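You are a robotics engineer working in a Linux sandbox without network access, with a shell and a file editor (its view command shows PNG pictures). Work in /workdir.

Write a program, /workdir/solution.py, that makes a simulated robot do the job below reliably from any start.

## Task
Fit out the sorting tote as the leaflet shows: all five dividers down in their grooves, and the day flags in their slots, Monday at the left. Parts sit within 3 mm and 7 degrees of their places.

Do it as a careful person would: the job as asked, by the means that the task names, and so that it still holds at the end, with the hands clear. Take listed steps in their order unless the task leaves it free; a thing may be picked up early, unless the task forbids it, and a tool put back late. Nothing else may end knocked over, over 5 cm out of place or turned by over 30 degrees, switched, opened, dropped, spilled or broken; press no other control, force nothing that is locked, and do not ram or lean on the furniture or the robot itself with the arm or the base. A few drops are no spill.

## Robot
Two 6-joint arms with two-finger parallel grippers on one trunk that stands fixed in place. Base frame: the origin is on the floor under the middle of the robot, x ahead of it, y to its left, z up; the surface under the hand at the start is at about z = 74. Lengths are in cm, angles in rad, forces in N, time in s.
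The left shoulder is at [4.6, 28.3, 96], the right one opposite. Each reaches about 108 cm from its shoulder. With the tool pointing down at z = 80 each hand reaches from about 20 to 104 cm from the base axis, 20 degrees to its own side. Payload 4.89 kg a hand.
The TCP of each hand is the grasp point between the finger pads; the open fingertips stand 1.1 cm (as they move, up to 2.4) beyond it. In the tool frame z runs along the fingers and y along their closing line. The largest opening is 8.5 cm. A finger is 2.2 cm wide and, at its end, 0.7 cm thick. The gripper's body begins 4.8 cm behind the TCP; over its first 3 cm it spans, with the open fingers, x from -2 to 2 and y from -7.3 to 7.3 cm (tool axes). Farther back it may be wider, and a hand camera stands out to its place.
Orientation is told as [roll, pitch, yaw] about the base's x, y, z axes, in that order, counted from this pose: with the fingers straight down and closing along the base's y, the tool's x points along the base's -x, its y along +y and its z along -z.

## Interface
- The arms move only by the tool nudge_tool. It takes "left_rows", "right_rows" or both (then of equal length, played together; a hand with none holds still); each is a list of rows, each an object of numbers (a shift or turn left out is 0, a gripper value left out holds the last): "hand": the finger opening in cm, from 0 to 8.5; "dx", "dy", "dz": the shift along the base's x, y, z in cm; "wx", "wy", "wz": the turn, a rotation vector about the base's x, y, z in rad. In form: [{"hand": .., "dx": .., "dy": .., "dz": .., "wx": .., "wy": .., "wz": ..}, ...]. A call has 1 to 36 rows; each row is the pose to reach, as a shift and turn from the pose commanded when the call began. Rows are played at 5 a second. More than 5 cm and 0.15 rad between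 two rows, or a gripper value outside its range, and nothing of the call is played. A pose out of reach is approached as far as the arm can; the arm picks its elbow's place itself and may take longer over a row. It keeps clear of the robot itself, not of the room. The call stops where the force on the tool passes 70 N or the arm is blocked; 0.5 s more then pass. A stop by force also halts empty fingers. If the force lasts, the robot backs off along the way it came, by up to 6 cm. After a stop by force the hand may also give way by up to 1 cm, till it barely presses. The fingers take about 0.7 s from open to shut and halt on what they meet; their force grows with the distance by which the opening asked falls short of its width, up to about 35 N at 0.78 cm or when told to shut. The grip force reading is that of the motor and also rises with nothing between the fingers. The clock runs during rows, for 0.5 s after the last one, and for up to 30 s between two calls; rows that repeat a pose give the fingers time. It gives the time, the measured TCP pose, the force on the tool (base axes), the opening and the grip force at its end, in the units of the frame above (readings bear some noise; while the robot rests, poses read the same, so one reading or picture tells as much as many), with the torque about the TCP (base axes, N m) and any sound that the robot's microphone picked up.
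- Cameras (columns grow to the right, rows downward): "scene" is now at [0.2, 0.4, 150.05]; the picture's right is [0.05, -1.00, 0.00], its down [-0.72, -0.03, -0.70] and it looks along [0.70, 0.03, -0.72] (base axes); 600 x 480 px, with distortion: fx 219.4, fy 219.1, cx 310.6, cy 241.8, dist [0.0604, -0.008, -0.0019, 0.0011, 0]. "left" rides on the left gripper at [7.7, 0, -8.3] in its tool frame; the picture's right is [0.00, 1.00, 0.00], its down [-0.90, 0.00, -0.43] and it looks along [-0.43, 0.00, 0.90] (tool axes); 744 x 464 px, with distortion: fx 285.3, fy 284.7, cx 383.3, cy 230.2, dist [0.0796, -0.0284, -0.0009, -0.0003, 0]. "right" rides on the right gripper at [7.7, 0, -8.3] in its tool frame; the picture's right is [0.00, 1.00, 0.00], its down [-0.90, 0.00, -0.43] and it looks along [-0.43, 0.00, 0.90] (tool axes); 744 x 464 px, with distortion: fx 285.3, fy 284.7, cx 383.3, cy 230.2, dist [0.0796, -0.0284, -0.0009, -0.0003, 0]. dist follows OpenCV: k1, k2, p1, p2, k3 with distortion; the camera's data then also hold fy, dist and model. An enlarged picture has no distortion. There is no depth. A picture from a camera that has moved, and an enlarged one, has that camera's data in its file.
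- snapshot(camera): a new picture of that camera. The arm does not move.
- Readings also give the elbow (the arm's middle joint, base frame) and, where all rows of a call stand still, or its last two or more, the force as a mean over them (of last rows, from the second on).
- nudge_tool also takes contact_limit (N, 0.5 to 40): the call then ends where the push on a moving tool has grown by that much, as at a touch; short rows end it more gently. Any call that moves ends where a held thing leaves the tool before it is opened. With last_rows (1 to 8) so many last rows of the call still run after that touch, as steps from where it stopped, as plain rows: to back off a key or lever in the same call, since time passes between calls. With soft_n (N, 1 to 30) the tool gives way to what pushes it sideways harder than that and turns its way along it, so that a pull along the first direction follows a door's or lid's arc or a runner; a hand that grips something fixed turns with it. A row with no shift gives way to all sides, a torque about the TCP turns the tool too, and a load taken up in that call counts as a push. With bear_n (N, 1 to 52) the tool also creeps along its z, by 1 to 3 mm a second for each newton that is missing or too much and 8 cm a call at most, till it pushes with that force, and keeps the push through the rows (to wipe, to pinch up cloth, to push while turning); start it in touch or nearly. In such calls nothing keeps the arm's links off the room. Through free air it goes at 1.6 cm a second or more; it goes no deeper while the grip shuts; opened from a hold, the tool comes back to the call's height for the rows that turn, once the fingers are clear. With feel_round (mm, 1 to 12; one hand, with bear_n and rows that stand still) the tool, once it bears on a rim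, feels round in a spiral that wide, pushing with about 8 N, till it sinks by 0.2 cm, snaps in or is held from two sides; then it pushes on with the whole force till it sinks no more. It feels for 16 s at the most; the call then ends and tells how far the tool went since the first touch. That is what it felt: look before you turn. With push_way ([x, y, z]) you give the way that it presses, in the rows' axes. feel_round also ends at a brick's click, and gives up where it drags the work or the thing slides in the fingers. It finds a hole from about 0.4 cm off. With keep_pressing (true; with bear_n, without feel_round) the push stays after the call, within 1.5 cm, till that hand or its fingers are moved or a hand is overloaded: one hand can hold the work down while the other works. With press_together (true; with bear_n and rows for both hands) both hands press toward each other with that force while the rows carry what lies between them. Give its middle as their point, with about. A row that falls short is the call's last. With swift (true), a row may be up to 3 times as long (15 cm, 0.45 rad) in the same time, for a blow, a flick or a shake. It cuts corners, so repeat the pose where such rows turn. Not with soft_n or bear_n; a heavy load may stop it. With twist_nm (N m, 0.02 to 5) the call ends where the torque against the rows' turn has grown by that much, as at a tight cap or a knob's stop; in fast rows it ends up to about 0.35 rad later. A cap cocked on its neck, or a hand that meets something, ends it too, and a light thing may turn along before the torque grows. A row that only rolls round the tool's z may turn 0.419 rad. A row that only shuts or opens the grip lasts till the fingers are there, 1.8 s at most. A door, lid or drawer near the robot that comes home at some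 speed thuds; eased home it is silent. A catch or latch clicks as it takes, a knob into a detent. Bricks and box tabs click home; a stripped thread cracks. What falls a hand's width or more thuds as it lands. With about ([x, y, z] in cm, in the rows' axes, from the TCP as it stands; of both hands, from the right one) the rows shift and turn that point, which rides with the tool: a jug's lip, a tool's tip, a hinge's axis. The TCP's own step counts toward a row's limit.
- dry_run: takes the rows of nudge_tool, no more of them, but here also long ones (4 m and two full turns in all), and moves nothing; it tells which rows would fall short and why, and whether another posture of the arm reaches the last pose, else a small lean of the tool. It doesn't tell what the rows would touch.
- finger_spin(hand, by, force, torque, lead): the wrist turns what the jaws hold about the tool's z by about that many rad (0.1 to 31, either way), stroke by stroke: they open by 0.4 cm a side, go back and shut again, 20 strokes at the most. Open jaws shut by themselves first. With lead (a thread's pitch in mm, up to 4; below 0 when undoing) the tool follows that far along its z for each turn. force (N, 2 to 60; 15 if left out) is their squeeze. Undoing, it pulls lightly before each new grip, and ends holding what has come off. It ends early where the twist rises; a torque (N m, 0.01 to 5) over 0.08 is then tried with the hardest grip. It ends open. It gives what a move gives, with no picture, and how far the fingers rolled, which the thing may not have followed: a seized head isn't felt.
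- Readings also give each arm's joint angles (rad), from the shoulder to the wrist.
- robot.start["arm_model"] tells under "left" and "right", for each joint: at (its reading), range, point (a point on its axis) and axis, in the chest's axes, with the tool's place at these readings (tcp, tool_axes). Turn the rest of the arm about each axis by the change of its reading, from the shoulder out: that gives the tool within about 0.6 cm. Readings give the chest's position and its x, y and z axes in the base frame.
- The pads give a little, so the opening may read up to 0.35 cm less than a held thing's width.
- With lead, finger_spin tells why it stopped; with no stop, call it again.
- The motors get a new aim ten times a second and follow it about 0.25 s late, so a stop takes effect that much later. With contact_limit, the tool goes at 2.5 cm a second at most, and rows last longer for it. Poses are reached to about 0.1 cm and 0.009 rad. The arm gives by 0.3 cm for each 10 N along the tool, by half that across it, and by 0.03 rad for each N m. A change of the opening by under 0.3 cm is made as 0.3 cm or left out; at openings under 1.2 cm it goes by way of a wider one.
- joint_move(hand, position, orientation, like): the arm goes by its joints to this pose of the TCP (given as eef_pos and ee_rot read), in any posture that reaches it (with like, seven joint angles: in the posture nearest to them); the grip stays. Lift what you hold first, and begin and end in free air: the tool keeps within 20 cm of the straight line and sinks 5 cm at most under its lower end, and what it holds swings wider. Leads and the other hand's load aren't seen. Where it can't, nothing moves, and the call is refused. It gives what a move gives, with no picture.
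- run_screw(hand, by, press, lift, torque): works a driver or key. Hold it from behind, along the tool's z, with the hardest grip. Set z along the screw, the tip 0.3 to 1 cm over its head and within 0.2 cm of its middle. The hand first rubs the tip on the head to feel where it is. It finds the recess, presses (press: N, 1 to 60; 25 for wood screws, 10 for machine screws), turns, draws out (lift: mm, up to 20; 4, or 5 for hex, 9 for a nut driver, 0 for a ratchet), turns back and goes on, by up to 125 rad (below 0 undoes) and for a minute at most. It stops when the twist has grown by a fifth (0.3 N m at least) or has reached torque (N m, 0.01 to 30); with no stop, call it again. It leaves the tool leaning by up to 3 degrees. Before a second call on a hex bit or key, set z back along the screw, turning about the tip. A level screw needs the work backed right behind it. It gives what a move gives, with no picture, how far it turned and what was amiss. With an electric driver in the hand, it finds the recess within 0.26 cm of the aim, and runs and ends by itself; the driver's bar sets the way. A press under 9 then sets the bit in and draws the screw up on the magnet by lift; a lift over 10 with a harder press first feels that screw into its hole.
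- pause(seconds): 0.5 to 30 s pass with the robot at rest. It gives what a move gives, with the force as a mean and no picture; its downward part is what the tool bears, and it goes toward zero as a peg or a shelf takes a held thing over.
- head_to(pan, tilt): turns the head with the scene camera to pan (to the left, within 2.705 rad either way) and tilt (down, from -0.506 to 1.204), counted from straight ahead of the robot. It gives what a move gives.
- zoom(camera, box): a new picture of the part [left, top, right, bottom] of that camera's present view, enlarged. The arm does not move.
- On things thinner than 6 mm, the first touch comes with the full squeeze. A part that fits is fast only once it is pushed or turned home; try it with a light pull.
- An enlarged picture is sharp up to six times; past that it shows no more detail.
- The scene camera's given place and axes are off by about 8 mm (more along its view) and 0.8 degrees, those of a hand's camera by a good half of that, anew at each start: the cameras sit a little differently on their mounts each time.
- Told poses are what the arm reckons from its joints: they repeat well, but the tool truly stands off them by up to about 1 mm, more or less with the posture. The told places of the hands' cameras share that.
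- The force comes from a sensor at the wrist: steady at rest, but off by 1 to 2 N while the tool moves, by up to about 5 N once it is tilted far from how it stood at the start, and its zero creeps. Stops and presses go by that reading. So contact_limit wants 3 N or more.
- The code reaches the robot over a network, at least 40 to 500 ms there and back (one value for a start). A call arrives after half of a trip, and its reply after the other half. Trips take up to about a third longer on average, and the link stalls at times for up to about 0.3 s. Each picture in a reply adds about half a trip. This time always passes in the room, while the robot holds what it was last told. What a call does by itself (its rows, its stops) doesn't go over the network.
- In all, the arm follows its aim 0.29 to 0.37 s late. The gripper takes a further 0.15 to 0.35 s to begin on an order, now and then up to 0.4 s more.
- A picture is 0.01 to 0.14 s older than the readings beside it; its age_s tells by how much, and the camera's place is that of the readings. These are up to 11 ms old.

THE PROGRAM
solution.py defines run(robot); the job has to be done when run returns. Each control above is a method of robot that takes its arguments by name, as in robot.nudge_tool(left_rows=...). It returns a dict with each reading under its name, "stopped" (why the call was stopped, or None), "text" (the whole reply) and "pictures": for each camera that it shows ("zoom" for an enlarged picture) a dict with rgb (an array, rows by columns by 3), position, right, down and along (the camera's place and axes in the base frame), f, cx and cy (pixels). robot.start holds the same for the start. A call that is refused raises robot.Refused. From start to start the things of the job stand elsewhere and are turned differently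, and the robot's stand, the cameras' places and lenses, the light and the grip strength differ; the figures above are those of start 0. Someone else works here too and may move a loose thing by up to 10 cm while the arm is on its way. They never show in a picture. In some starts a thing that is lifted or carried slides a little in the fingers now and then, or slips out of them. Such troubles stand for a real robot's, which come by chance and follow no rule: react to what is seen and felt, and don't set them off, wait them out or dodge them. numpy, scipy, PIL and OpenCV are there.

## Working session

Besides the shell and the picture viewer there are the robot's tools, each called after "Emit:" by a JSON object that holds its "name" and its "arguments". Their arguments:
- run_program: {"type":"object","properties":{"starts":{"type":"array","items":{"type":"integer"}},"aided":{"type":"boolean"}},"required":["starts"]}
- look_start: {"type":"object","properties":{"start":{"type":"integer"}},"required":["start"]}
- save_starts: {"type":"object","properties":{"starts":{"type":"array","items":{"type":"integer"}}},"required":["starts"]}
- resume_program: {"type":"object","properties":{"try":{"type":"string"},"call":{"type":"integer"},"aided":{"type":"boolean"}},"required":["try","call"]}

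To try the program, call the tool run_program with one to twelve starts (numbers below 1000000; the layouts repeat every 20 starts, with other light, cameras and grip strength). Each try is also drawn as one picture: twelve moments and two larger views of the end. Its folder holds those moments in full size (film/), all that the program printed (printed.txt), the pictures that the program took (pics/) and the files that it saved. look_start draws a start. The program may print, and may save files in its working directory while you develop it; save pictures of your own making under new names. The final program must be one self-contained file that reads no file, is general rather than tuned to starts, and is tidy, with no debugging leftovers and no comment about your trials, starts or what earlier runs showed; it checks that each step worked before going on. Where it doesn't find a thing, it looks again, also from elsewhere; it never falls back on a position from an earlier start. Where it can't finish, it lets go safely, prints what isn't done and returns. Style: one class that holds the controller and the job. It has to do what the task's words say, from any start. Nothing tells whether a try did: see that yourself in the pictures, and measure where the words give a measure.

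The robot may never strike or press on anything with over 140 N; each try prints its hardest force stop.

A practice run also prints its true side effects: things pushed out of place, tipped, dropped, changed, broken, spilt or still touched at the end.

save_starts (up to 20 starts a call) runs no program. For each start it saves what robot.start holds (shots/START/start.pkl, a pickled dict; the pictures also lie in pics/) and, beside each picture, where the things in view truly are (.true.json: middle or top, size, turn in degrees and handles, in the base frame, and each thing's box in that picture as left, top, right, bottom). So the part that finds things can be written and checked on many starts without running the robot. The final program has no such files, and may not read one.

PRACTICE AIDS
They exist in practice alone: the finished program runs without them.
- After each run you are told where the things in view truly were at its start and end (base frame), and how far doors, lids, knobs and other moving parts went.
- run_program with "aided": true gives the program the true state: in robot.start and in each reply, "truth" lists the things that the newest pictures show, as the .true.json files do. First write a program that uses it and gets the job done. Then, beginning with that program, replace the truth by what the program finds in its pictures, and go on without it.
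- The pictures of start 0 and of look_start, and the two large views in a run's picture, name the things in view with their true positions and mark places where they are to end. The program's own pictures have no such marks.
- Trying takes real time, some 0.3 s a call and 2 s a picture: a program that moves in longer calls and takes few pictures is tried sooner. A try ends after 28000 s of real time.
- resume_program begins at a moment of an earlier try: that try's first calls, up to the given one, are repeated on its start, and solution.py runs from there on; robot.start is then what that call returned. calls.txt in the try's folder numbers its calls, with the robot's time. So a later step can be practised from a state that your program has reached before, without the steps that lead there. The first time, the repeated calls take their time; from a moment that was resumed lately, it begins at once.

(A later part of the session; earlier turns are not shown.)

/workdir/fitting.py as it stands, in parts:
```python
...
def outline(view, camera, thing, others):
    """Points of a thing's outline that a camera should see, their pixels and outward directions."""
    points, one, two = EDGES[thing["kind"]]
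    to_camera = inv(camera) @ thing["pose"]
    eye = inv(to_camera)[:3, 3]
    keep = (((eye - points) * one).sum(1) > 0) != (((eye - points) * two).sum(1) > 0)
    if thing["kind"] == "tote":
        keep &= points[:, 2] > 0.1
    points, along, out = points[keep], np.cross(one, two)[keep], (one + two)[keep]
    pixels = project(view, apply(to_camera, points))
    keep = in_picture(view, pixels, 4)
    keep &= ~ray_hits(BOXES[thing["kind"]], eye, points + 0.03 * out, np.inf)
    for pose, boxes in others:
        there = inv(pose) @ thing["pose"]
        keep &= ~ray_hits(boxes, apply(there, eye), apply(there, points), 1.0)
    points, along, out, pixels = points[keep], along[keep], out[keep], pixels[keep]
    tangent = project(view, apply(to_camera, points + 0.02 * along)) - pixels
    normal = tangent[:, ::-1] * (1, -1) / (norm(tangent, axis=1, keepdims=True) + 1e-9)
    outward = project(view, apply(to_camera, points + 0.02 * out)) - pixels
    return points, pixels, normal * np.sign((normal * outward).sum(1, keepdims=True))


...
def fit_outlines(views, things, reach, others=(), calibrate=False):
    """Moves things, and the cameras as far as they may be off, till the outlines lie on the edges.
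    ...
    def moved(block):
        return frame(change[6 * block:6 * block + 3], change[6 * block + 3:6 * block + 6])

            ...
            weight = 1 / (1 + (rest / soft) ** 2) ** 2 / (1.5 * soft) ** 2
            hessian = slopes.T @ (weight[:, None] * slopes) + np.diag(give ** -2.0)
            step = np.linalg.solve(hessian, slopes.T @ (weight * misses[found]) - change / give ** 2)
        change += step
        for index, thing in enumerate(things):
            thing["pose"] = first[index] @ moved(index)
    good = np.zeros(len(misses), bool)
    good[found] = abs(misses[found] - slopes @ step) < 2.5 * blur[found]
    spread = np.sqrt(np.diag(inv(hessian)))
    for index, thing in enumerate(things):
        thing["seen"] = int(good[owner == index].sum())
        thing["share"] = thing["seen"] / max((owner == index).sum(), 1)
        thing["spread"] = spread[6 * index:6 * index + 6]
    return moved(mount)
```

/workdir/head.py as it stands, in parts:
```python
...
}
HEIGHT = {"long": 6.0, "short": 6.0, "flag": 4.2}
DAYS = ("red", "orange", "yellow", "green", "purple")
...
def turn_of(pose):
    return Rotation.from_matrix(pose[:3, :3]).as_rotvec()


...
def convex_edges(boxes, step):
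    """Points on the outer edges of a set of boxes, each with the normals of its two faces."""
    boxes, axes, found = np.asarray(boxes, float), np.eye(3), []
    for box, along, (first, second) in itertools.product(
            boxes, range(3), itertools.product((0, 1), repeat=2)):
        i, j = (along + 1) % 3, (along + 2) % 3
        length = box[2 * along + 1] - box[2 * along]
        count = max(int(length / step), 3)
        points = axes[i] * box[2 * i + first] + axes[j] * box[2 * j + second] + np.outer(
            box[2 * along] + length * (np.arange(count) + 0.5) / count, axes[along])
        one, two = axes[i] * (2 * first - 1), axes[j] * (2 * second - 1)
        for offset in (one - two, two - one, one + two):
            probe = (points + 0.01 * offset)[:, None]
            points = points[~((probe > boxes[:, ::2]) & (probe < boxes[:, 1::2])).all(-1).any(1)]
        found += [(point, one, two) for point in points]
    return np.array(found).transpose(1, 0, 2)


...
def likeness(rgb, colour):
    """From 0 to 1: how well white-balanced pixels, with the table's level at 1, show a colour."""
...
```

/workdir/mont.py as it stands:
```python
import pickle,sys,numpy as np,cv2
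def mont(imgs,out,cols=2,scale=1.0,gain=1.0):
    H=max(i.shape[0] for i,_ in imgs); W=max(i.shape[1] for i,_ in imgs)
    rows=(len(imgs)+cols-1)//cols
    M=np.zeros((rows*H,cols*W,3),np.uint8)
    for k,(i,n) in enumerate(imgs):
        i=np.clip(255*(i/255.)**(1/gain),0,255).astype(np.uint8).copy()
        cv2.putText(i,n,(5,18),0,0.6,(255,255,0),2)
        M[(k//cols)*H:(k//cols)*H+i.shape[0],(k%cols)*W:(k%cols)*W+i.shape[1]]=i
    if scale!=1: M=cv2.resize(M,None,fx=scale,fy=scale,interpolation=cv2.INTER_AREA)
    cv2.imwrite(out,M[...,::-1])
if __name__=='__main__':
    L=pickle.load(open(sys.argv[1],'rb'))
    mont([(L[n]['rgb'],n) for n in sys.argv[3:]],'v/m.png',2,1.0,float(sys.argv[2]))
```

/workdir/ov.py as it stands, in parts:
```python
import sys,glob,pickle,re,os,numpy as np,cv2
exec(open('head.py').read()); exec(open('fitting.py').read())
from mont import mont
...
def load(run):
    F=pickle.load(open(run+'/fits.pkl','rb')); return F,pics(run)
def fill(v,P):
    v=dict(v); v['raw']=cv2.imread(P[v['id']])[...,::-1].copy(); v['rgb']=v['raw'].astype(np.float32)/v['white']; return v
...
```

```bash
cd /workdir; head -39 runs/005_start0/printed.txt | cut -c1-130; grep -E "^  #(2[0-9]|3[0-9]|4[0-7]) " runs/004_start0/printed.txt | cut -c1-110; grep -E "^  #49 " runs/004_start0/printed.txt
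```

```text
left 0 0.03 [64.01, 4.98, 91.97] [-0.001, -0.002, 0.0] [0.372, 0.539, 0.0, 1.461, 2.002, 1.569, 0.372]
left 0 0.06 [64.14, 4.98, 91.96] [-0.001, -0.002, 0.0] [0.372, 0.541, 0.0, 1.457, 2.0, 1.569, 0.372]
left 0 0.09 [64.14, 4.98, 91.96] [-0.001, -0.002, 0.0] [0.372, 0.541, 0.0, 1.457, 2.0, 1.569, 0.372]
left 0 0.12 [64.14, 4.98, 91.96] [-0.001, -0.002, 0.0] [0.372, 0.541, 0.0, 1.457, 2.0, 1.569, 0.372]
left 0 0.15 [64.14, 4.98, 91.96] [-0.001, -0.002, 0.0] [0.372, 0.541, 0.0, 1.457, 2.0, 1.569, 0.372]
left 0 0.18 [64.22, 4.98, 91.97] [-0.001, -0.002, 0.0] [0.37, 0.543, 0.0, 1.456, 2.0, 1.569, 0.372]
left 0 0.15 [64.22, 4.98, 91.97] [-0.001, -0.002, 0.0] [0.37, 0.543, 0.0, 1.456, 2.0, 1.569, 0.372]
left 0 0.12 [64.13, 4.97, 91.97] [-0.001, -0.002, 0.0] [0.372, 0.541, 0.0, 1.457, 2.0, 1.569, 0.372]
left 0 0.09 [64.13, 4.97, 91.97] [-0.001, -0.002, 0.0] [0.372, 0.541, 0.0, 1.457, 2.0, 1.569, 0.372]
left 0 0.06 [64.13, 4.97, 91.97] [-0.001, -0.002, 0.0] [0.372, 0.541, 0.0, 1.457, 2.0, 1.569, 0.372]
left 0 0.03 [64.0, 4.98, 91.99] [-0.001, -0.002, 0.0] [0.372, 0.539, 0.0, 1.461, 2.002, 1.569, 0.372]
left 0 0.0 [64.0, 4.98, 91.99] [-0.001, -0.002, 0.0] [0.372, 0.539, 0.0, 1.461, 2.002, 1.569, 0.372]
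left 0 -0.03 [64.0, 4.98, 91.99] [-0.001, -0.002, 0.0] [0.372, 0.539, 0.0, 1.461, 2.002, 1.569, 0.372]
left 5 0.002 [64.0, 4.98, 91.99] [-0.001, -0.002, 0.0] [0.372, 0.539, 0.0, 1.461, 2.002, 1.569, 0.372]
left 5 0.004 [64.0, 4.98, 91.99] [-0.001, -0.002, 0.0] [0.372, 0.539, 0.0, 1.461, 2.002, 1.569, 0.372]
left 5 0.006 [64.0, 4.98, 91.99] [-0.002, -0.002, 0.009] [0.372, 0.539, 0.0, 1.461, 2.002, 1.569, 0.38]
left 5 0.008 [64.0, 4.98, 91.99] [-0.002, -0.002, 0.009] [0.372, 0.539, 0.0, 1.461, 2.002, 1.569, 0.38]
left 5 0.01 [64.0, 4.98, 91.99] [-0.002, -0.002, 0.009] [0.372, 0.539, 0.0, 1.461, 2.002, 1.569, 0.38]
left 5 0.012 [64.0, 4.98, 91.99] [-0.002, -0.002, 0.009] [0.372, 0.539, 0.0, 1.461, 2.002, 1.569, 0.38]
left 5 0.01 [64.0, 4.98, 91.99] [-0.002, -0.002, 0.009] [0.372, 0.539, 0.0, 1.461, 2.002, 1.569, 0.38]
left 5 0.008 [64.0, 4.98, 91.99] [-0.002, -0.002, 0.009] [0.372, 0.539, 0.0, 1.461, 2.002, 1.569, 0.38]
left 5 0.006 [64.0, 4.98, 91.99] [-0.002, -0.002, 0.009] [0.372, 0.539, 0.0, 1.461, 2.002, 1.569, 0.38]
left 5 0.004 [64.0, 4.98, 91.99] [-0.002, -0.002, 0.009] [0.372, 0.539, 0.0, 1.461, 2.002, 1.569, 0.38]
left 5 0.002 [64.0, 4.98, 91.99] [-0.002, -0.002, 0.0] [0.372, 0.539, 0.0, 1.461, 2.002, 1.569, 0.372]
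left 5 0.0 [64.0, 4.98, 91.99] [-0.002, -0.002, 0.0] [0.372, 0.539, 0.0, 1.461, 2.002, 1.569, 0.372]
left 5 -0.002 [64.0, 4.98, 91.99] [-0.002, -0.002, 0.0] [0.372, 0.539, 0.0, 1.461, 2.002, 1.569, 0.372]
left 4 0.002 [64.0, 4.98, 91.99] [-0.002, -0.002, 0.0] [0.372, 0.539, 0.0, 1.461, 2.002, 1.569, 0.372]
left 4 0.004 [64.0, 4.98, 91.99] [-0.002, -0.002, 0.0] [0.372, 0.539, 0.0, 1.461, 2.002, 1.569, 0.372]
left 4 0.006 [64.01, 4.98, 91.99] [-0.001, 0.007, 0.0] [0.37, 0.543, 0.0, 1.454, 1.99, 1.566, 0.37]
left 4 0.008 [64.01, 4.98, 91.99] [-0.001, 0.007, 0.0] [0.37, 0.543, 0.0, 1.454, 1.99, 1.566, 0.37]
left 4 0.01 [64.01, 4.98, 91.99] [-0.001, 0.007, 0.0] [0.37, 0.543, 0.0, 1.454, 1.99, 1.566, 0.37]
left 4 0.012 [64.01, 4.98, 91.99] [-0.001, 0.007, 0.0] [0.37, 0.543, 0.0, 1.454, 1.99, 1.566, 0.37]
left 4 0.01 [64.01, 4.98, 91.99] [-0.001, 0.007, 0.0] [0.37, 0.543, 0.0, 1.454, 1.99, 1.566, 0.37]
left 4 0.008 [64.01, 4.98, 91.99] [-0.001, 0.007, 0.0] [0.37, 0.543, 0.0, 1.454, 1.99, 1.566, 0.37]
left 4 0.006 [64.01, 4.98, 91.99] [-0.001, 0.007, 0.0] [0.37, 0.543, 0.0, 1.454, 1.99, 1.566, 0.37]
left 4 0.004 [64.01, 4.98, 91.99] [-0.001, 0.007, 0.0] [0.37, 0.543, 0.0, 1.454, 1.99, 1.566, 0.37]
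left 4 0.002 [64.01, 4.98, 91.99] [-0.001, 0.007, 0.0] [0.37, 0.543, 0.0, 1.454, 1.99, 1.566, 0.37]
left 4 0.0 [64.0, 4.98, 91.99] [-0.002, -0.002, 0.0] [0.372, 0.539, 0.0, 1.461, 2.002, 1.569, 0.372]
left 4 -0.002 [64.0, 4.98, 91.99] [-0.002, -0.002, 0.0] [0.372, 0.539, 0.0, 1.461, 2.002, 1.569, 0.372]
  #21 t49.1 l n3 d(-1.38,0.31,-3.03)  cl -> [73.96, 37.3, 84.59] [0.005, 0.0, -0.204] F[0.2, 0.0, 0.7] T[0.03,
  #22 t50.4 l n2 d(0.03,-0.02,0.01)  cl -> [73.97, 37.31, 84.6] [-0.004, -0.004, -0.204] F[-0.1, 0.1, 0.7] T[0
  #23 t51.6 l n2 d(0.02,-0.03,-0.00)  cl -> [73.97, 37.31, 84.6] [-0.004, -0.002, -0.204] F[0.1, 0.2, 0.8] T[-
  #24 t52.9 l n2 d(0.02,-0.03,-0.00)  cl -> [74.09, 37.2, 84.57] [-0.005, 0.005, -0.195] F[-0.2, 0.2, 0.2] T[-
  #25 t54.1 l n2 d(-0.10,0.08,0.03)  cl -> [73.98, 37.27, 84.65] [0.002, 0.002, -0.205] F[0.1, 0.0, 0.0] T[0.0
  #26 t56.9 l n10 d(0.01,0.01,-4.05)  cl6 -> [73.97, 37.28, 80.59] [0.002, 0.002, -0.196] F[-0.1, 0.4, 0.4] T[
  #27 t58.1 l n2 d(0.02,0.00,0.01)  cl -> [73.97, 37.3, 80.6] [-0.004, 0.0, -0.204] F[-0.4, 0.2, 0.6] T[-0.02,
  #28 t59.4 l n2 d(0.02,-0.02,-0.00)  cl -> [73.97, 37.3, 80.59] [-0.004, 0.0, -0.204] F[-0.1, 0.1, 0.6] T[-0.
  #29 t60.6 l n2 d(0.02,-0.02,0.01)  cl -> [73.97, 37.3, 80.59] [-0.003, 0.0, -0.196] F[-0.1, 0.1, 0.8] T[0.0,
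  #30 t61.8 l n2 d(0.02,-0.02,0.01)  cl -> [74.09, 37.3, 80.58] [-0.003, 0.0, -0.196] F[0.0, 0.0, 0.6] T[0.01,
  #31 t63.5 l n1 d(0.00,0.00,0.00) 0.0 cl -> [74.09, 37.29, 80.57] [-0.003, 0.0, -0.204] F[0.0, 0.0, 0.6] T[-0
  #32 t66.1 l n9 d(0.00,0.00,8.50)  cl -> [74.05, 37.29, 89.1] [-0.003, 0.0, -0.204] F[-0.2, 0.1, -0.9] T[0.0,
  #33 t70.5 l n18 d(-4.12,-39.15,-0.93)  cl -> [69.97, -1.89, 88.14] [0.002, -0.005, -1.592] F[0.4, 0.6, -0.1]
  #34 t71.7 l n2 d(-0.04,0.03,-1.97)  cl -> [69.9, -1.88, 86.19] [0.002, 0.003, -1.591] F[0.1, 0.5, 0.0] T[-0.
  #38 t74.1 l n2 d(0.03,0.06,-0.39)  cl -> [69.89, -1.75, 85.77] [0.002, 0.003, -1.591] F[0.1, 0.3, -0.2] T[-0
  #39 t75.3 l n2 d(0.04,-0.07,0.03)  cl -> [69.96, -1.86, 85.84] [0.002, -0.002, -1.583] F[-0.1, 0.0, 0.0] T[-
  #40 t76.5 l n2 d(-0.03,0.04,-0.04)  cl -> [69.95, -1.87, 85.82] [0.002, -0.002, -1.592] F[-0.1, 0.1, -0.2] T
  #41 t77.8 l n2 d(-0.02,0.05,-0.02)  cl -> [69.94, -1.84, 85.78] [0.002, -0.002, -1.583] F[-0.2, 0.2, -0.2] T
  #42 t79.0 l n2 d(-0.01,0.02,0.02)  cl -> [69.94, -1.85, 85.76] [0.0, 0.007, -1.592] F[0.0, 0.1, -0.3] T[-0.0
  #43 t80.6 l n4 d(-0.01,0.03,-0.81)  cl -> [69.94, -1.74, 85.01] [0.002, -0.002, -1.583] F[-0.4, 0.3, -0.3] T
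  #44 t81.8 l n2 d(-0.01,-0.08,-0.06)  cl -> [69.92, -1.83, 85.0] [0.01, -0.002, -1.592] F[-0.2, 0.2, -0.4] T[
  #45 t83.1 l n2 d(0.01,0.01,-0.05)  cl -> [69.94, -1.84, 84.86] [0.0, 0.007, -1.583] F[-0.2, 0.2, 0.0] T[-0.0
  #46 t84.3 l n2 d(-0.01,0.02,0.09)  cl -> [69.85, -1.84, 84.98] [0.002, -0.002, -1.592] F[0.0, 0.4, -0.2] T[-
  #47 t85.5 l n2 d(0.08,0.02,-0.03)  cl -> [69.94, -1.73, 84.93] [0.002, -0.002, -1.583] F[0.1, 0.0, -0.2] T[0
  #49 t94.1 l n24 d(-0.01,0.00,-4.53)  cl12 -> [69.94, -1.85, 80.16] [0.002, 0.0, -1.59] F[-0.6, -0.3, 1.3] T[0.04, -0.03, 0.04] gap0.4 stopped in row 24 (left hand): the force on the tool changed by as much as was asked; the commanded pose now lies on the row's line, as far along as the tool got stopped in row 24 (left hand): the force on the tool changed by as much as was asked; the commanded pose now lies on the row's line, as far along as the tool got
```

```bash
cd /workdir; python3 - <<'E'
import re
s=open('fitting.py').read()
s=s.replace('''    points, along, out = points[keep], np.cross(one, two)[keep], (one + two)[keep]
''','''    points, along, out = points[keep], np.cross(one, two)[keep], (one + two)[keep]
    corners = points + 0.03 * out
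    across = np.cross(along, points - eye)
    across *= np.sign((across * out).sum(1, keepdims=True)) / norm(across, axis=1, keepdims=True)
    points = points + ROUNDING[thing["kind"]] * (across - out)
''').replace("eye, points + 0.03 * out, np.inf","eye, corners, np.inf")
s=s.replace('''    spread = np.sqrt''','''    for view in views:
        view["fitted"] = view["pose"] @ moved(len(things) + stations.index(view["station"])) @ moved(mount)
    spread = np.sqrt''')
open('fitting.py','w').write(s)
s=open('head.py').read()
s=s.replace('HEIGHT = {','ROUNDING = {"tote": 0.04, "long": 0.0, "short": 0.0, "flag": 0.1}\nHEIGHT = {').replace("max(int(length / step), 3)","max(int(length / step), 5)")
open('head.py','w').write(s)
E
cat > t2.py <<'E'
from ov import *
import ov
np.set_printoptions(precision=3,suppress=True,linewidth=200)
F,P=load('runs/004_start0')
f=F[3]; v=fill(f['views'][1],P); print(v['white'])
for r in(60,150,250):
    row=v['rgb'][r,346:400:3]; print(np.round(row[:,1],2)); print(likeness(row[None],'grey')[0]); 
print(v['rgb'][100,375],v['rgb'][100,330])
f=F[11]; v=fill(f['views'][1],P); print(v['rgb'][200,370],v['rgb'][60,385],v['rgb'][330,372])
for r in(0,.05,.1,.15,.2):
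    ROUNDING['flag']=r; o=[]
    for k in(23,27,31,35):
        f=F[k]; vs=[fill(v,P) for v in f['views']]; t=[dict(f['before'][1])]; fit_outlines(vs,t,.4,f['others']); d=inv(f['before'][1]['pose'])@t[0]['pose']
        o.append((np.r_[d[:3,3],turn_of(d)[1]],round(t[0]['share'],2)))
    print(r,o)
E
python3 t2.py
```

```text
[104.813 100.     87.138]
[0.85 0.86 0.81 1.48 1.38 1.38 1.37 1.35 1.36 1.34 1.34 1.36 1.05 1.06 1.04 1.07 0.77 0.75]
[0.    0.    0.    0.067 0.273 0.298 0.297 0.253 0.339 0.319 0.363 0.32  0.218 0.166 0.162 0.033 0.    0.   ]
[0.86 0.85 0.84 0.82 1.49 1.34 1.35 1.35 1.34 1.32 1.32 1.32 1.19 1.04 1.05 1.05 0.9  0.76]
[0.    0.    0.    0.    0.    0.296 0.339 0.32  0.319 0.274 0.294 0.31  0.285 0.27  0.271 0.184 0.    0.   ]
[0.85 0.84 0.83 0.83 0.82 1.4  1.17 1.15 1.16 1.16 1.16 1.17 1.19 1.04 1.07 1.06 1.06 0.75]
[0.    0.    0.    0.    0.    0.    0.311 0.26  0.311 0.261 0.261 0.311 0.285 0.323 0.273 0.149 0.    0.   ]
[1.25  1.35  1.549] [0.639 0.88  1.676]
[1.116 1.2   1.377] [1.221 1.31  1.423] [1.116 1.2   1.377]
0 [(array([ 0.075, -0.023, -0.399,  0.025]), np.float64(0.61)), (array([ 0.152, -0.018, -0.221, -0.003]), np.float64(0.5)), (array([ 0.093, -0.01 ,  0.03 , -0.021]), np.float64(0.71)), (array([-0.112, -0.011, -0.249,  0.011]), np.float64(0.72))]
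0.05 [(array([ 0.038, -0.024, -0.365,  0.025]), np.float64(0.64)), (array([ 0.111, -0.018, -0.174, -0.004]), np.float64(0.52)), (array([ 0.077, -0.007, -0.146,  0.016]), np.float64(0.72)), (array([-0.154, -0.011, -0.204,  0.011]), np.float64(0.74))]
0.1 [(array([ 0.012, -0.024, -0.346,  0.024]), np.float64(0.64)), (array([ 0.081, -0.018, -0.136, -0.008]), np.float64(0.51)), (array([ 0.043, -0.006, -0.114,  0.015]), np.float64(0.73)), (array([-0.182, -0.011, -0.168,  0.008]), np.float64(0.76))]
0.15 [(array([-0.004, -0.02 , -0.319,  0.017]), np.float64(0.68)), (array([ 0.059, -0.019, -0.121, -0.01 ]), np.float64(0.55)), (array([ 0.01 , -0.006, -0.067,  0.012]), np.float64(0.75)), (array([-0.234, -0.011, -0.111,  0.01 ]), np.float64(0.78))]
0.2 [(array([-0.031, -0.02 , -0.291,  0.015]), np.float64(0.71)), (array([ 0.033, -0.019, -0.083, -0.015]), np.float64(0.57)), (array([-0.029, -0.006, -0.027,  0.012]), np.float64(0.74)), (array([-0.257, -0.01 , -0.093,  0.008]), np.float64(0.78))]
```

```bash
cd /workdir; ls; wc -l *.py; cat head.py
```

```text
col.py
ctl.py
dev.py
exp.py
exp2.py
fit1.pkl
fit1.py
fit2.pkl
fit2.py
fitting.py
geo.py
head.py
mont.py
ov.py
pics
rect1.py
runs
shots
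show_truth.py
solution.py
start0
t2.py
t_like.py
v
xlib.txt
   28 col.py
   99 ctl.py
   30 dev.py
   63 exp.py
   10 exp2.py
   48 fit1.py
   50 fit2.py
  117 fitting.py
   20 geo.py
  142 head.py
   14 mont.py
   24 ov.py
   23 rect1.py
    7 show_truth.py
  361 solution.py
   15 t2.py
   13 t_like.py
 1064 total
"""Fits out the sorting tote: the long divider, the four short ones, then the day flags."""
import itertools

import cv2
import numpy as np
from numpy.linalg import inv, norm
from scipy.ndimage import gaussian_filter1d
from scipy.spatial.transform import Rotation

# Lengths are in cm. A hand's frame has its fingers along -z, closing along y, and its camera
# toward -x. A part's frame has x along it, y through it and its origin in the middle of its foot.
# The tote's frame has x toward the flag rail, y to the left and its origin under its middle.
TABLE = 74.0
RIM, FLOOR, BAY = 5.0, 0.4, 6.19
GROOVE_X, SLOT_X, FLAG_FOOT = -0.8, 7.2, 3.6
FINGERTIP = 2.4
BOXES = {
    "tote": [(-8.2, -7.8, -15.875, 15.875, 0, RIM), (6.2, 8.2, -15.875, 15.875, 0, RIM),
             (-7.8, 6.2, -15.875, -15.475, 0, RIM), (-7.8, 6.2, 15.475, 15.875, 0, RIM),
             (-7.8, 6.2, -15.475, 15.475, 0, FLOOR)],
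    "long": [(-15.44, 15.44, -0.2, 0.2, 0, 3)] + [
        (max(k * BAY - 2.86, -15.44) - (k == -2) * 0.2, min(k * BAY + 2.86, 15.44) + (k == 2) * 0.2,
         -0.2, 0.2, 3, 6) for k in range(-2, 3)],
    "short": [(-6.965, 6.965, -0.2, 0.2, 3, 6), (-6.965, -0.235, -0.2, 0.2, 0, 3),
              (0.235, 6.965, -0.2, 0.2, 0, 3)],
    "flag": [(-1.9, 1.9, -0.4, 0.4, 1.4, 4.2), (-0.8, 0.8, -0.2, 0.2, 0, 1.4)],
}
ROUNDING = {"tote": 0.04, "long": 0.0, "short": 0.0, "flag": 0.1}
HEIGHT = {"long": 6.0, "short": 6.0, "flag": 4.2}
DAYS = ("red", "orange", "yellow", "green", "purple")
HUE = {"blue": (220, 22), "red": (357, 14), "orange": (25, 12), "yellow": (52, 12),
       "green": (140, 35), "purple": (270, 22)}
WOOD_TINT = np.exp([0.11, 0.0, -0.15])


def frame(position=(0, 0, 0), turn=(0, 0, 0)):
    """A 4 x 4 pose from a position and a rotation vector."""
    pose = np.eye(4)
    pose[:3, :3] = Rotation.from_rotvec(turn).as_matrix()
    pose[:3, 3] = position
    return pose


def upright(x, y, z, yaw=0.0):
    return frame((x, y, z), (0, 0, yaw))


def turn_of(pose):
    return Rotation.from_matrix(pose[:3, :3]).as_rotvec()


def yaw_of(pose):
    return np.arctan2(pose[1, 0], pose[0, 0])


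def apply(pose, points):
    return np.asarray(points, float) @ pose[:3, :3].T + pose[:3, 3]


def ramp(value, low, high):
    return np.clip((value - low) / (high - low), 0, 1)


def project(view, points):
    """Pixels of points given in the camera's frame; far outside for what it cannot see."""
    depth = np.maximum(points[..., 2], 1e-3)
    x, y = points[..., 0] / depth, points[..., 1] / depth
    r2 = x * x + y * y
    k1, k2, p1, p2, k3 = view.get("dist", np.zeros(5))
    gain = 1 + r2 * (k1 + r2 * (k2 + r2 * k3))
    u = view["f"] * (x * gain + 2 * p1 * x * y + p2 * (r2 + 2 * x * x)) + view["cx"]
    v = view.get("fy", view["f"]) * (y * gain + p1 * (r2 + 2 * y * y) + 2 * p2 * x * y) + view["cy"]
    return np.where((r2 < 2.8)[..., None], np.stack([u, v], -1), -1e4)


def sample(image, pixels, method=cv2.INTER_LINEAR):
    pixels = pixels.astype(np.float32)
    return cv2.remap(image, pixels[..., 0], pixels[..., 1], method, borderMode=cv2.BORDER_REPLICATE)


def in_picture(view, pixels, margin=0):
    rows, columns = view["rgb"].shape[:2]
    return ((pixels >= margin) & (pixels <= np.array([columns, rows]) - 1 - margin)).all(-1)


def ray_hits(boxes, eye, points, beyond):
    """Which rays from the eye meet a box before `beyond` times the way to their point."""
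    boxes = np.asarray(boxes, float)
    way = (points - eye)[:, None]
    way = np.where(abs(way) < 1e-9, 1e-9, way)
    low, high = (boxes[:, ::2] - eye) / way, (boxes[:, 1::2] - eye) / way
    enter, leave = np.minimum(low, high).max(-1), np.maximum(low, high).min(-1)
    return ((enter < leave) & (leave > 0) & (enter < beyond)).any(1)


def convex_edges(boxes, step):
    """Points on the outer edges of a set of boxes, each with the normals of its two faces."""
    boxes, axes, found = np.asarray(boxes, float), np.eye(3), []
    for box, along, (first, second) in itertools.product(
            boxes, range(3), itertools.product((0, 1), repeat=2)):
        i, j = (along + 1) % 3, (along + 2) % 3
        length = box[2 * along + 1] - box[2 * along]
        count = max(int(length / step), 5)
        points = axes[i] * box[2 * i + first] + axes[j] * box[2 * j + second] + np.outer(
            box[2 * along] + length * (np.arange(count) + 0.5) / count, axes[along])
        one, two = axes[i] * (2 * first - 1), axes[j] * (2 * second - 1)
        for offset in (one - two, two - one, one + two):
            probe = (points + 0.01 * offset)[:, None]
            points = points[~((probe > boxes[:, ::2]) & (probe < boxes[:, 1::2])).all(-1).any(1)]
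        found += [(point, one, two) for point in points]
    return np.array(found).transpose(1, 0, 2)


def finger_boxes(gap):
    """Generous boxes round the fingers and the body of a hand, in its frame."""
    inner = gap / 2
    tip = -1.2 - 1.3 * np.sqrt(max(1 - (gap / 8.6) ** 2, 0))
    half = [(-1.35, 1.35, inner - 0.02, inner + 1.6, tip - 0.2, tip + 4),
            (-1.8, 1.8, inner + 0.05, inner + 3.0, tip + 3.6, tip + 6),
            (-2.2, 2.2, 0.3, 7.5, tip + 5.2, 8)]
    return half + [(a, b, -d, -c, e, f) for a, b, c, d, e, f in half] + [(-4, 4, -4, 4, 4.6, 30)]


def likeness(rgb, colour):
    """From 0 to 1: how well white-balanced pixels, with the table's level at 1, show a colour."""
    rgb = np.maximum(rgb, 0).astype(np.float32) + np.float32(0.02)
    if colour == "grey":
        tint = np.hypot(np.log(rgb[..., 0] / rgb[..., 1]), np.log(rgb[..., 2] / rgb[..., 1]))
        return ramp(tint, 0.2, 0.05) * ramp(rgb[..., 1], 0.25, 0.5)
    hue, saturation, value = np.moveaxis(cv2.cvtColor(rgb, cv2.COLOR_RGB2HSV), -1, 0)
    middle, width = HUE[colour]
    match = ramp(abs((hue - middle + 180) % 360 - 180), 1.3 * width, 0.6 * width)
    if colour == "blue":
        return match * ramp(saturation, 0.15, 0.45) * ramp(value, 0.1, 0.22)
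    if colour == "orange":
        return match * ramp(saturation, 0.45, 0.68) * ramp(value, 0.45, 0.8)
    return match * ramp(saturation, 0.35, 0.6) * ramp(value, 0.15, 0.35)


EDGES = {kind: convex_edges(boxes, {"tote": 0.4, "flag": 0.1}.get(kind, 0.15))
         for kind, boxes in BOXES.items()}
```

```bash
cd /workdir; cat fitting.py; cat ctl.py
```

```text
def body(kind, colour, pose, give):
    """A thing to be fitted; `give` tells how far its pose may be off, along and about its axes."""
    return {"kind": kind, "colour": colour, "pose": pose, "give": np.array(give, float)}


def outline(view, camera, thing, others):
    """Points of a thing's outline that a camera should see, their pixels and outward directions."""
    points, one, two = EDGES[thing["kind"]]
    to_camera = inv(camera) @ thing["pose"]
    eye = inv(to_camera)[:3, 3]
    keep = (((eye - points) * one).sum(1) > 0) != (((eye - points) * two).sum(1) > 0)
    if thing["kind"] == "tote":
        keep &= points[:, 2] > 0.1
    points, along, out = points[keep], np.cross(one, two)[keep], (one + two)[keep]
    corners = points + 0.03 * out
    across = np.cross(along, points - eye)
    across *= np.sign((across * out).sum(1, keepdims=True)) / norm(across, axis=1, keepdims=True)
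    points = points + ROUNDING[thing["kind"]] * (across - out)
    pixels = project(view, apply(to_camera, points))
    keep = in_picture(view, pixels, 4)
    keep &= ~ray_hits(BOXES[thing["kind"]], eye, corners, np.inf)
    for pose, boxes in others:
        there = inv(pose) @ thing["pose"]
        keep &= ~ray_hits(boxes, apply(there, eye), apply(there, points), 1.0)
    points, along, out, pixels = points[keep], along[keep], out[keep], pixels[keep]
    tangent = project(view, apply(to_camera, points + 0.02 * along)) - pixels
    normal = tangent[:, ::-1] * (1, -1) / (norm(tangent, axis=1, keepdims=True) + 1e-9)
    outward = project(view, apply(to_camera, points + 0.02 * out)) - pixels
    return points, pixels, normal * np.sign((normal * outward).sum(1, keepdims=True))


def find_edges(view, colour, pixels, normals, reach):
    """How far along each normal the colour ends, in pixels; NaN where it does not within reach."""
    span = np.ceil(reach.max()) + 5
    steps = np.arange(-span, span + 0.1, 0.5)
    lines = pixels[:, None] + steps[:, None] * normals[:, None]
    sideways = normals[:, None, ::-1] * (1, -1)
    profile = sum(sample(view["rgb"], lines + k * sideways, cv2.INTER_CUBIC) for k in (-1, 0, 1)) / 3
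    slope = norm(gaussian_filter1d(profile, 1.8, axis=1, order=1), axis=2)
    like = likeness(gaussian_filter1d(profile, 1.2, axis=1), colour)
    fall = np.roll(like, 5, axis=1) - np.roll(like, -5, axis=1)
    before, after = np.roll(slope, 1, axis=1), np.roll(slope, -1, axis=1)
    allowed = (slope >= before) & (slope > after) & (fall > 0.25) & (slope > 0.008)
    allowed &= (abs(steps) <= reach[:, None]) & in_picture(view, lines, 3)
    score = allowed * fall * np.sqrt(slope) * (1 - 0.5 * (steps / reach[:, None]) ** 2)
    best = (np.arange(len(pixels)), score.argmax(1))
    bend = before[best] - 2 * slope[best] + after[best] - 1e-9
    return np.where(score[best] > 0, steps[best[1]] + 0.25 * (before - after)[best] / bend, np.nan)


def fit_outlines(views, things, reach, others=(), calibrate=False):
    """Moves things, and the cameras as far as they may be off, till the outlines lie on the edges.

    Each thing gets its new "pose", the pose's "spread", the number of outline points "seen" on an
    edge and their "share" of those in view. Returns the correction of the cameras' common mount.
    """
    stations = sorted({view["station"] for view in views})
    give = np.concatenate(
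        [thing["give"] for thing in things]
        + [next(view["give"] for view in views if view["station"] == name) for name in stations]
        + [np.array([1, 1, 1, 0.03, 0.03, 0.03]) * calibrate]) + 1e-6
    change = np.zeros(len(give))
    first = [thing["pose"] for thing in things]

    def moved(block):
        return frame(change[6 * block:6 * block + 3], change[6 * block + 3:6 * block + 6])

    mount = len(things) + len(stations)
    for width in [*np.geomspace(reach, min(reach, 0.05), 6), 0.03]:
        slopes, misses, blur, search, owner = [np.zeros((0, len(give)))], [], [], [], []
        for view, (index, thing) in itertools.product(views, enumerate(things)):
            station = len(things) + stations.index(view["station"])
            camera = view["pose"] @ moved(station) @ moved(mount)
            hiding = [(t["pose"], BOXES[t["kind"]]) for t in things if t is not thing]
            points, pixels, normals = outline(view, camera, thing, [*hiding, *others, *view["hands"]])
            if len(points) == 0:
                continue
            to_camera = inv(camera) @ thing["pose"]
            local = apply(to_camera, points)
            scale = view["f"] / local[:, 2]
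            window = np.clip(width * scale, 2.0, 90)
            pull = np.stack([((project(view, local + 1e-3 * axis) - pixels) * normals).sum(1) * 1e3
                             for axis in np.eye(3)], 1)
            slope = np.zeros((len(points), len(give)))
            own = pull @ to_camera[:3, :3]
            slope[:, 6 * index:6 * index + 6] = np.c_[own, np.cross(points, own)]
            for block in (station, mount):
                slope[:, 6 * block:6 * block + 6] = -np.c_[pull, np.cross(local, pull)]
            slopes.append(slope)
            misses += list(find_edges(view, thing["colour"], pixels, normals, window))
            blur += list(np.hypot(0.4, 0.012 * scale))
            search += list(window)
            owner += [index] * len(points)
        misses, blur, search, owner = map(np.array, (misses, blur, search, owner))
        found = np.isfinite(misses)
        slopes, step = np.concatenate(slopes)[found], np.zeros(len(give))
        for tolerance in (0.5, 0.3, 0.2, 0.15, 0.15):
            rest = misses[found] - slopes @ step
            soft = np.maximum(tolerance * search[found], blur[found])
            weight = 1 / (1 + (rest / soft) ** 2) ** 2 / (1.5 * soft) ** 2
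            hessian = slopes.T @ (weight[:, None] * slopes) + np.diag(give ** -2.0)
            step = np.linalg.solve(hessian, slopes.T @ (weight * misses[found]) - change / give ** 2)
        change += step
        for index, thing in enumerate(things):
            thing["pose"] = first[index] @ moved(index)
    good = np.zeros(len(misses), bool)
    good[found] = abs(misses[found] - slopes @ step) < 2.5 * blur[found]
    for view in views:
        view["fitted"] = view["pose"] @ moved(len(things) + stations.index(view["station"])) @ moved(mount)
    spread = np.sqrt(np.diag(inv(hessian)))
    for index, thing in enumerate(things):
        thing["seen"] = int(good[owner == index].sum())
        thing["share"] = thing["seen"] / max((owner == index).sum(), 1)
        thing["spread"] = spread[6 * index:6 * index + 6]
    return moved(mount)


class ToteFitter:
    def __init__(self, robot):
        self.robot, self.state = robot, robot.start
        self.lens = {hand: inv(self.pose(hand)) @ self.told(robot.start["pictures"][hand])
                     for hand in ("left", "right")}
        self.white = {}
        self.placed = []
        self.shots = 0

    def pose(self, hand):
        turn = Rotation.from_euler("xyz", self.state[hand + "_ee_rot"]).as_rotvec()
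        return frame(self.state[hand + "_eef_pos"], turn)

    def gap(self, hand):
        return self.state[hand + "_finger_gap"]

    @staticmethod
    def told(picture):
        axes = np.c_[picture["right"], picture["down"], picture["along"]]
        return frame(picture["position"], Rotation.from_matrix(axes).as_rotvec())

    def play(self, hand, rows, opening=None, **options):
        rows = [dict(zip(("dx", "dy", "dz", "wx", "wy", "wz"), map(float, row))) for row in rows]
        if opening is not None:
            rows = [dict(row, hand=float(opening)) for row in rows]
        self.state = self.robot.nudge_tool(**{hand + "_rows": rows}, **options)
        return self.state["stopped"] is None

    def move(self, hand, goal, opening=None, speed=12.0, **options):
        start = self.pose(hand)
        way = np.r_[goal[:3, 3] - start[:3, 3], turn_of(goal @ inv(start))]
        count = int(max(norm(way[:3]) / (0.2 * speed), norm(way[3:]) / 0.095)) + 1
        shares = np.arange(count + 1) / count
        if "contact_limit" not in options:
            shares = shares * shares * (3 - 2 * shares)
        shares = np.r_[shares, 1]
        for first in range(0, count + 1, 36):
            if not self.play(hand, np.outer(shares[first + 1:first + 37] - shares[first], way), opening, **options):
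                return False
        return True

    def settle(self, hand, goal):
        for _ in range(4):
            off = inv(goal) @ self.pose(hand)
            if norm(off[:2, 3]) < 0.025 and abs(off[2, 3]) < 0.08 and norm(turn_of(off)) < 0.003:
                break
            self.move(hand, goal)

    def grip(self, hand, opening):
        self.play(hand, np.zeros((1, 6)), opening)

    def look(self, camera, points=None):
        if camera == "scene":
            pose = self.told(self.robot.start["pictures"]["scene"])
        else:
            pose = self.pose(camera) @ self.lens[camera]
        if points is None:
            picture = self.robot.snapshot(camera=camera)["pictures"][camera]
        else:
            whole = self.robot.start["pictures"][camera]
            size = np.array(whole["rgb"].shape[1::-1])
            pixels = np.clip(project(whole, apply(inv(pose), points)), 0, size)
            low, high = pixels.min(0), pixels.max(0)
            half = size * np.clip(((high - low + 16) / size).max(), 1 / 6, 1) / 2
            middle = np.clip((low + high) / 2, half, size - half)
            box = [int(round(v)) for v in (*(middle - half), *(middle + half))]
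            picture = self.robot.zoom(camera=camera, box=box)["pictures"]["zoom"]
        view = dict(picture, pose=pose, camera=camera, station=(camera, self.state["clock"]),
                    hands=[(self.pose(h), finger_boxes(self.gap(h))) for h in self.lens])
        view["give"] = np.array([1, 1, 1, .03, .03, .03] if camera == "scene" else [.03] * 3 + [.001] * 3)
        view["rgb"] = picture["rgb"].astype(np.float32) / self.balance(camera, picture["rgb"])
        return view

    def balance(self, camera, rgb):
        if camera not in self.white:
            rgb = cv2.blur(rgb, (5, 5))[::3, ::3].reshape(-1, 3) + 1.0
            red, blue = np.log(rgb[:, 0] / rgb[:, 1]), np.log(rgb[:, 2] / rgb[:, 1])
            wood = (red - blue > 0.2) & (red - blue < 0.6) & (red > -0.02) & (red < 0.3) & (rgb[:, 1] > 70)
            self.white[camera] = (np.median(rgb[wood], 0) / WOOD_TINT).astype(np.float32)
        return self.white[camera]

    def fit(self, views, things, reach, calibrate=False):
        others = [(self.tote @ place, BOXES[kind]) for kind, place in self.placed]
        return fit_outlines(views, things, reach, others, calibrate)

    def calibrate(self, hand):
        side = 1 if hand == "left" else -1
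        views = []
        for x, y, z, yaw, pitch in ((-3, 0, 19, 0, 0), (-3, 3, 17, -1.4, 0), (-8, 0, 16, 0, -0.35), (-3, -3, 17, 1.4, 0)):
            self.move(hand, self.tote @ upright(x, y * side, z, yaw * side) @ frame(turn=(0, pitch, 0)))
            views.append(self.look(hand))
        tote = body("tote", "blue", self.tote, (3, 3, 0.08, 0, 0, 0.2))
        self.lens[hand] = self.lens[hand] @ self.fit(views, [tote], 2.0, calibrate=True)
        self.tote = tote["pose"]

    def park(self, hand):
        side = 1 if hand == "left" else -1
        self.move(hand, upright(50, self.tote[1, 3] + 33 * side, 98))
```

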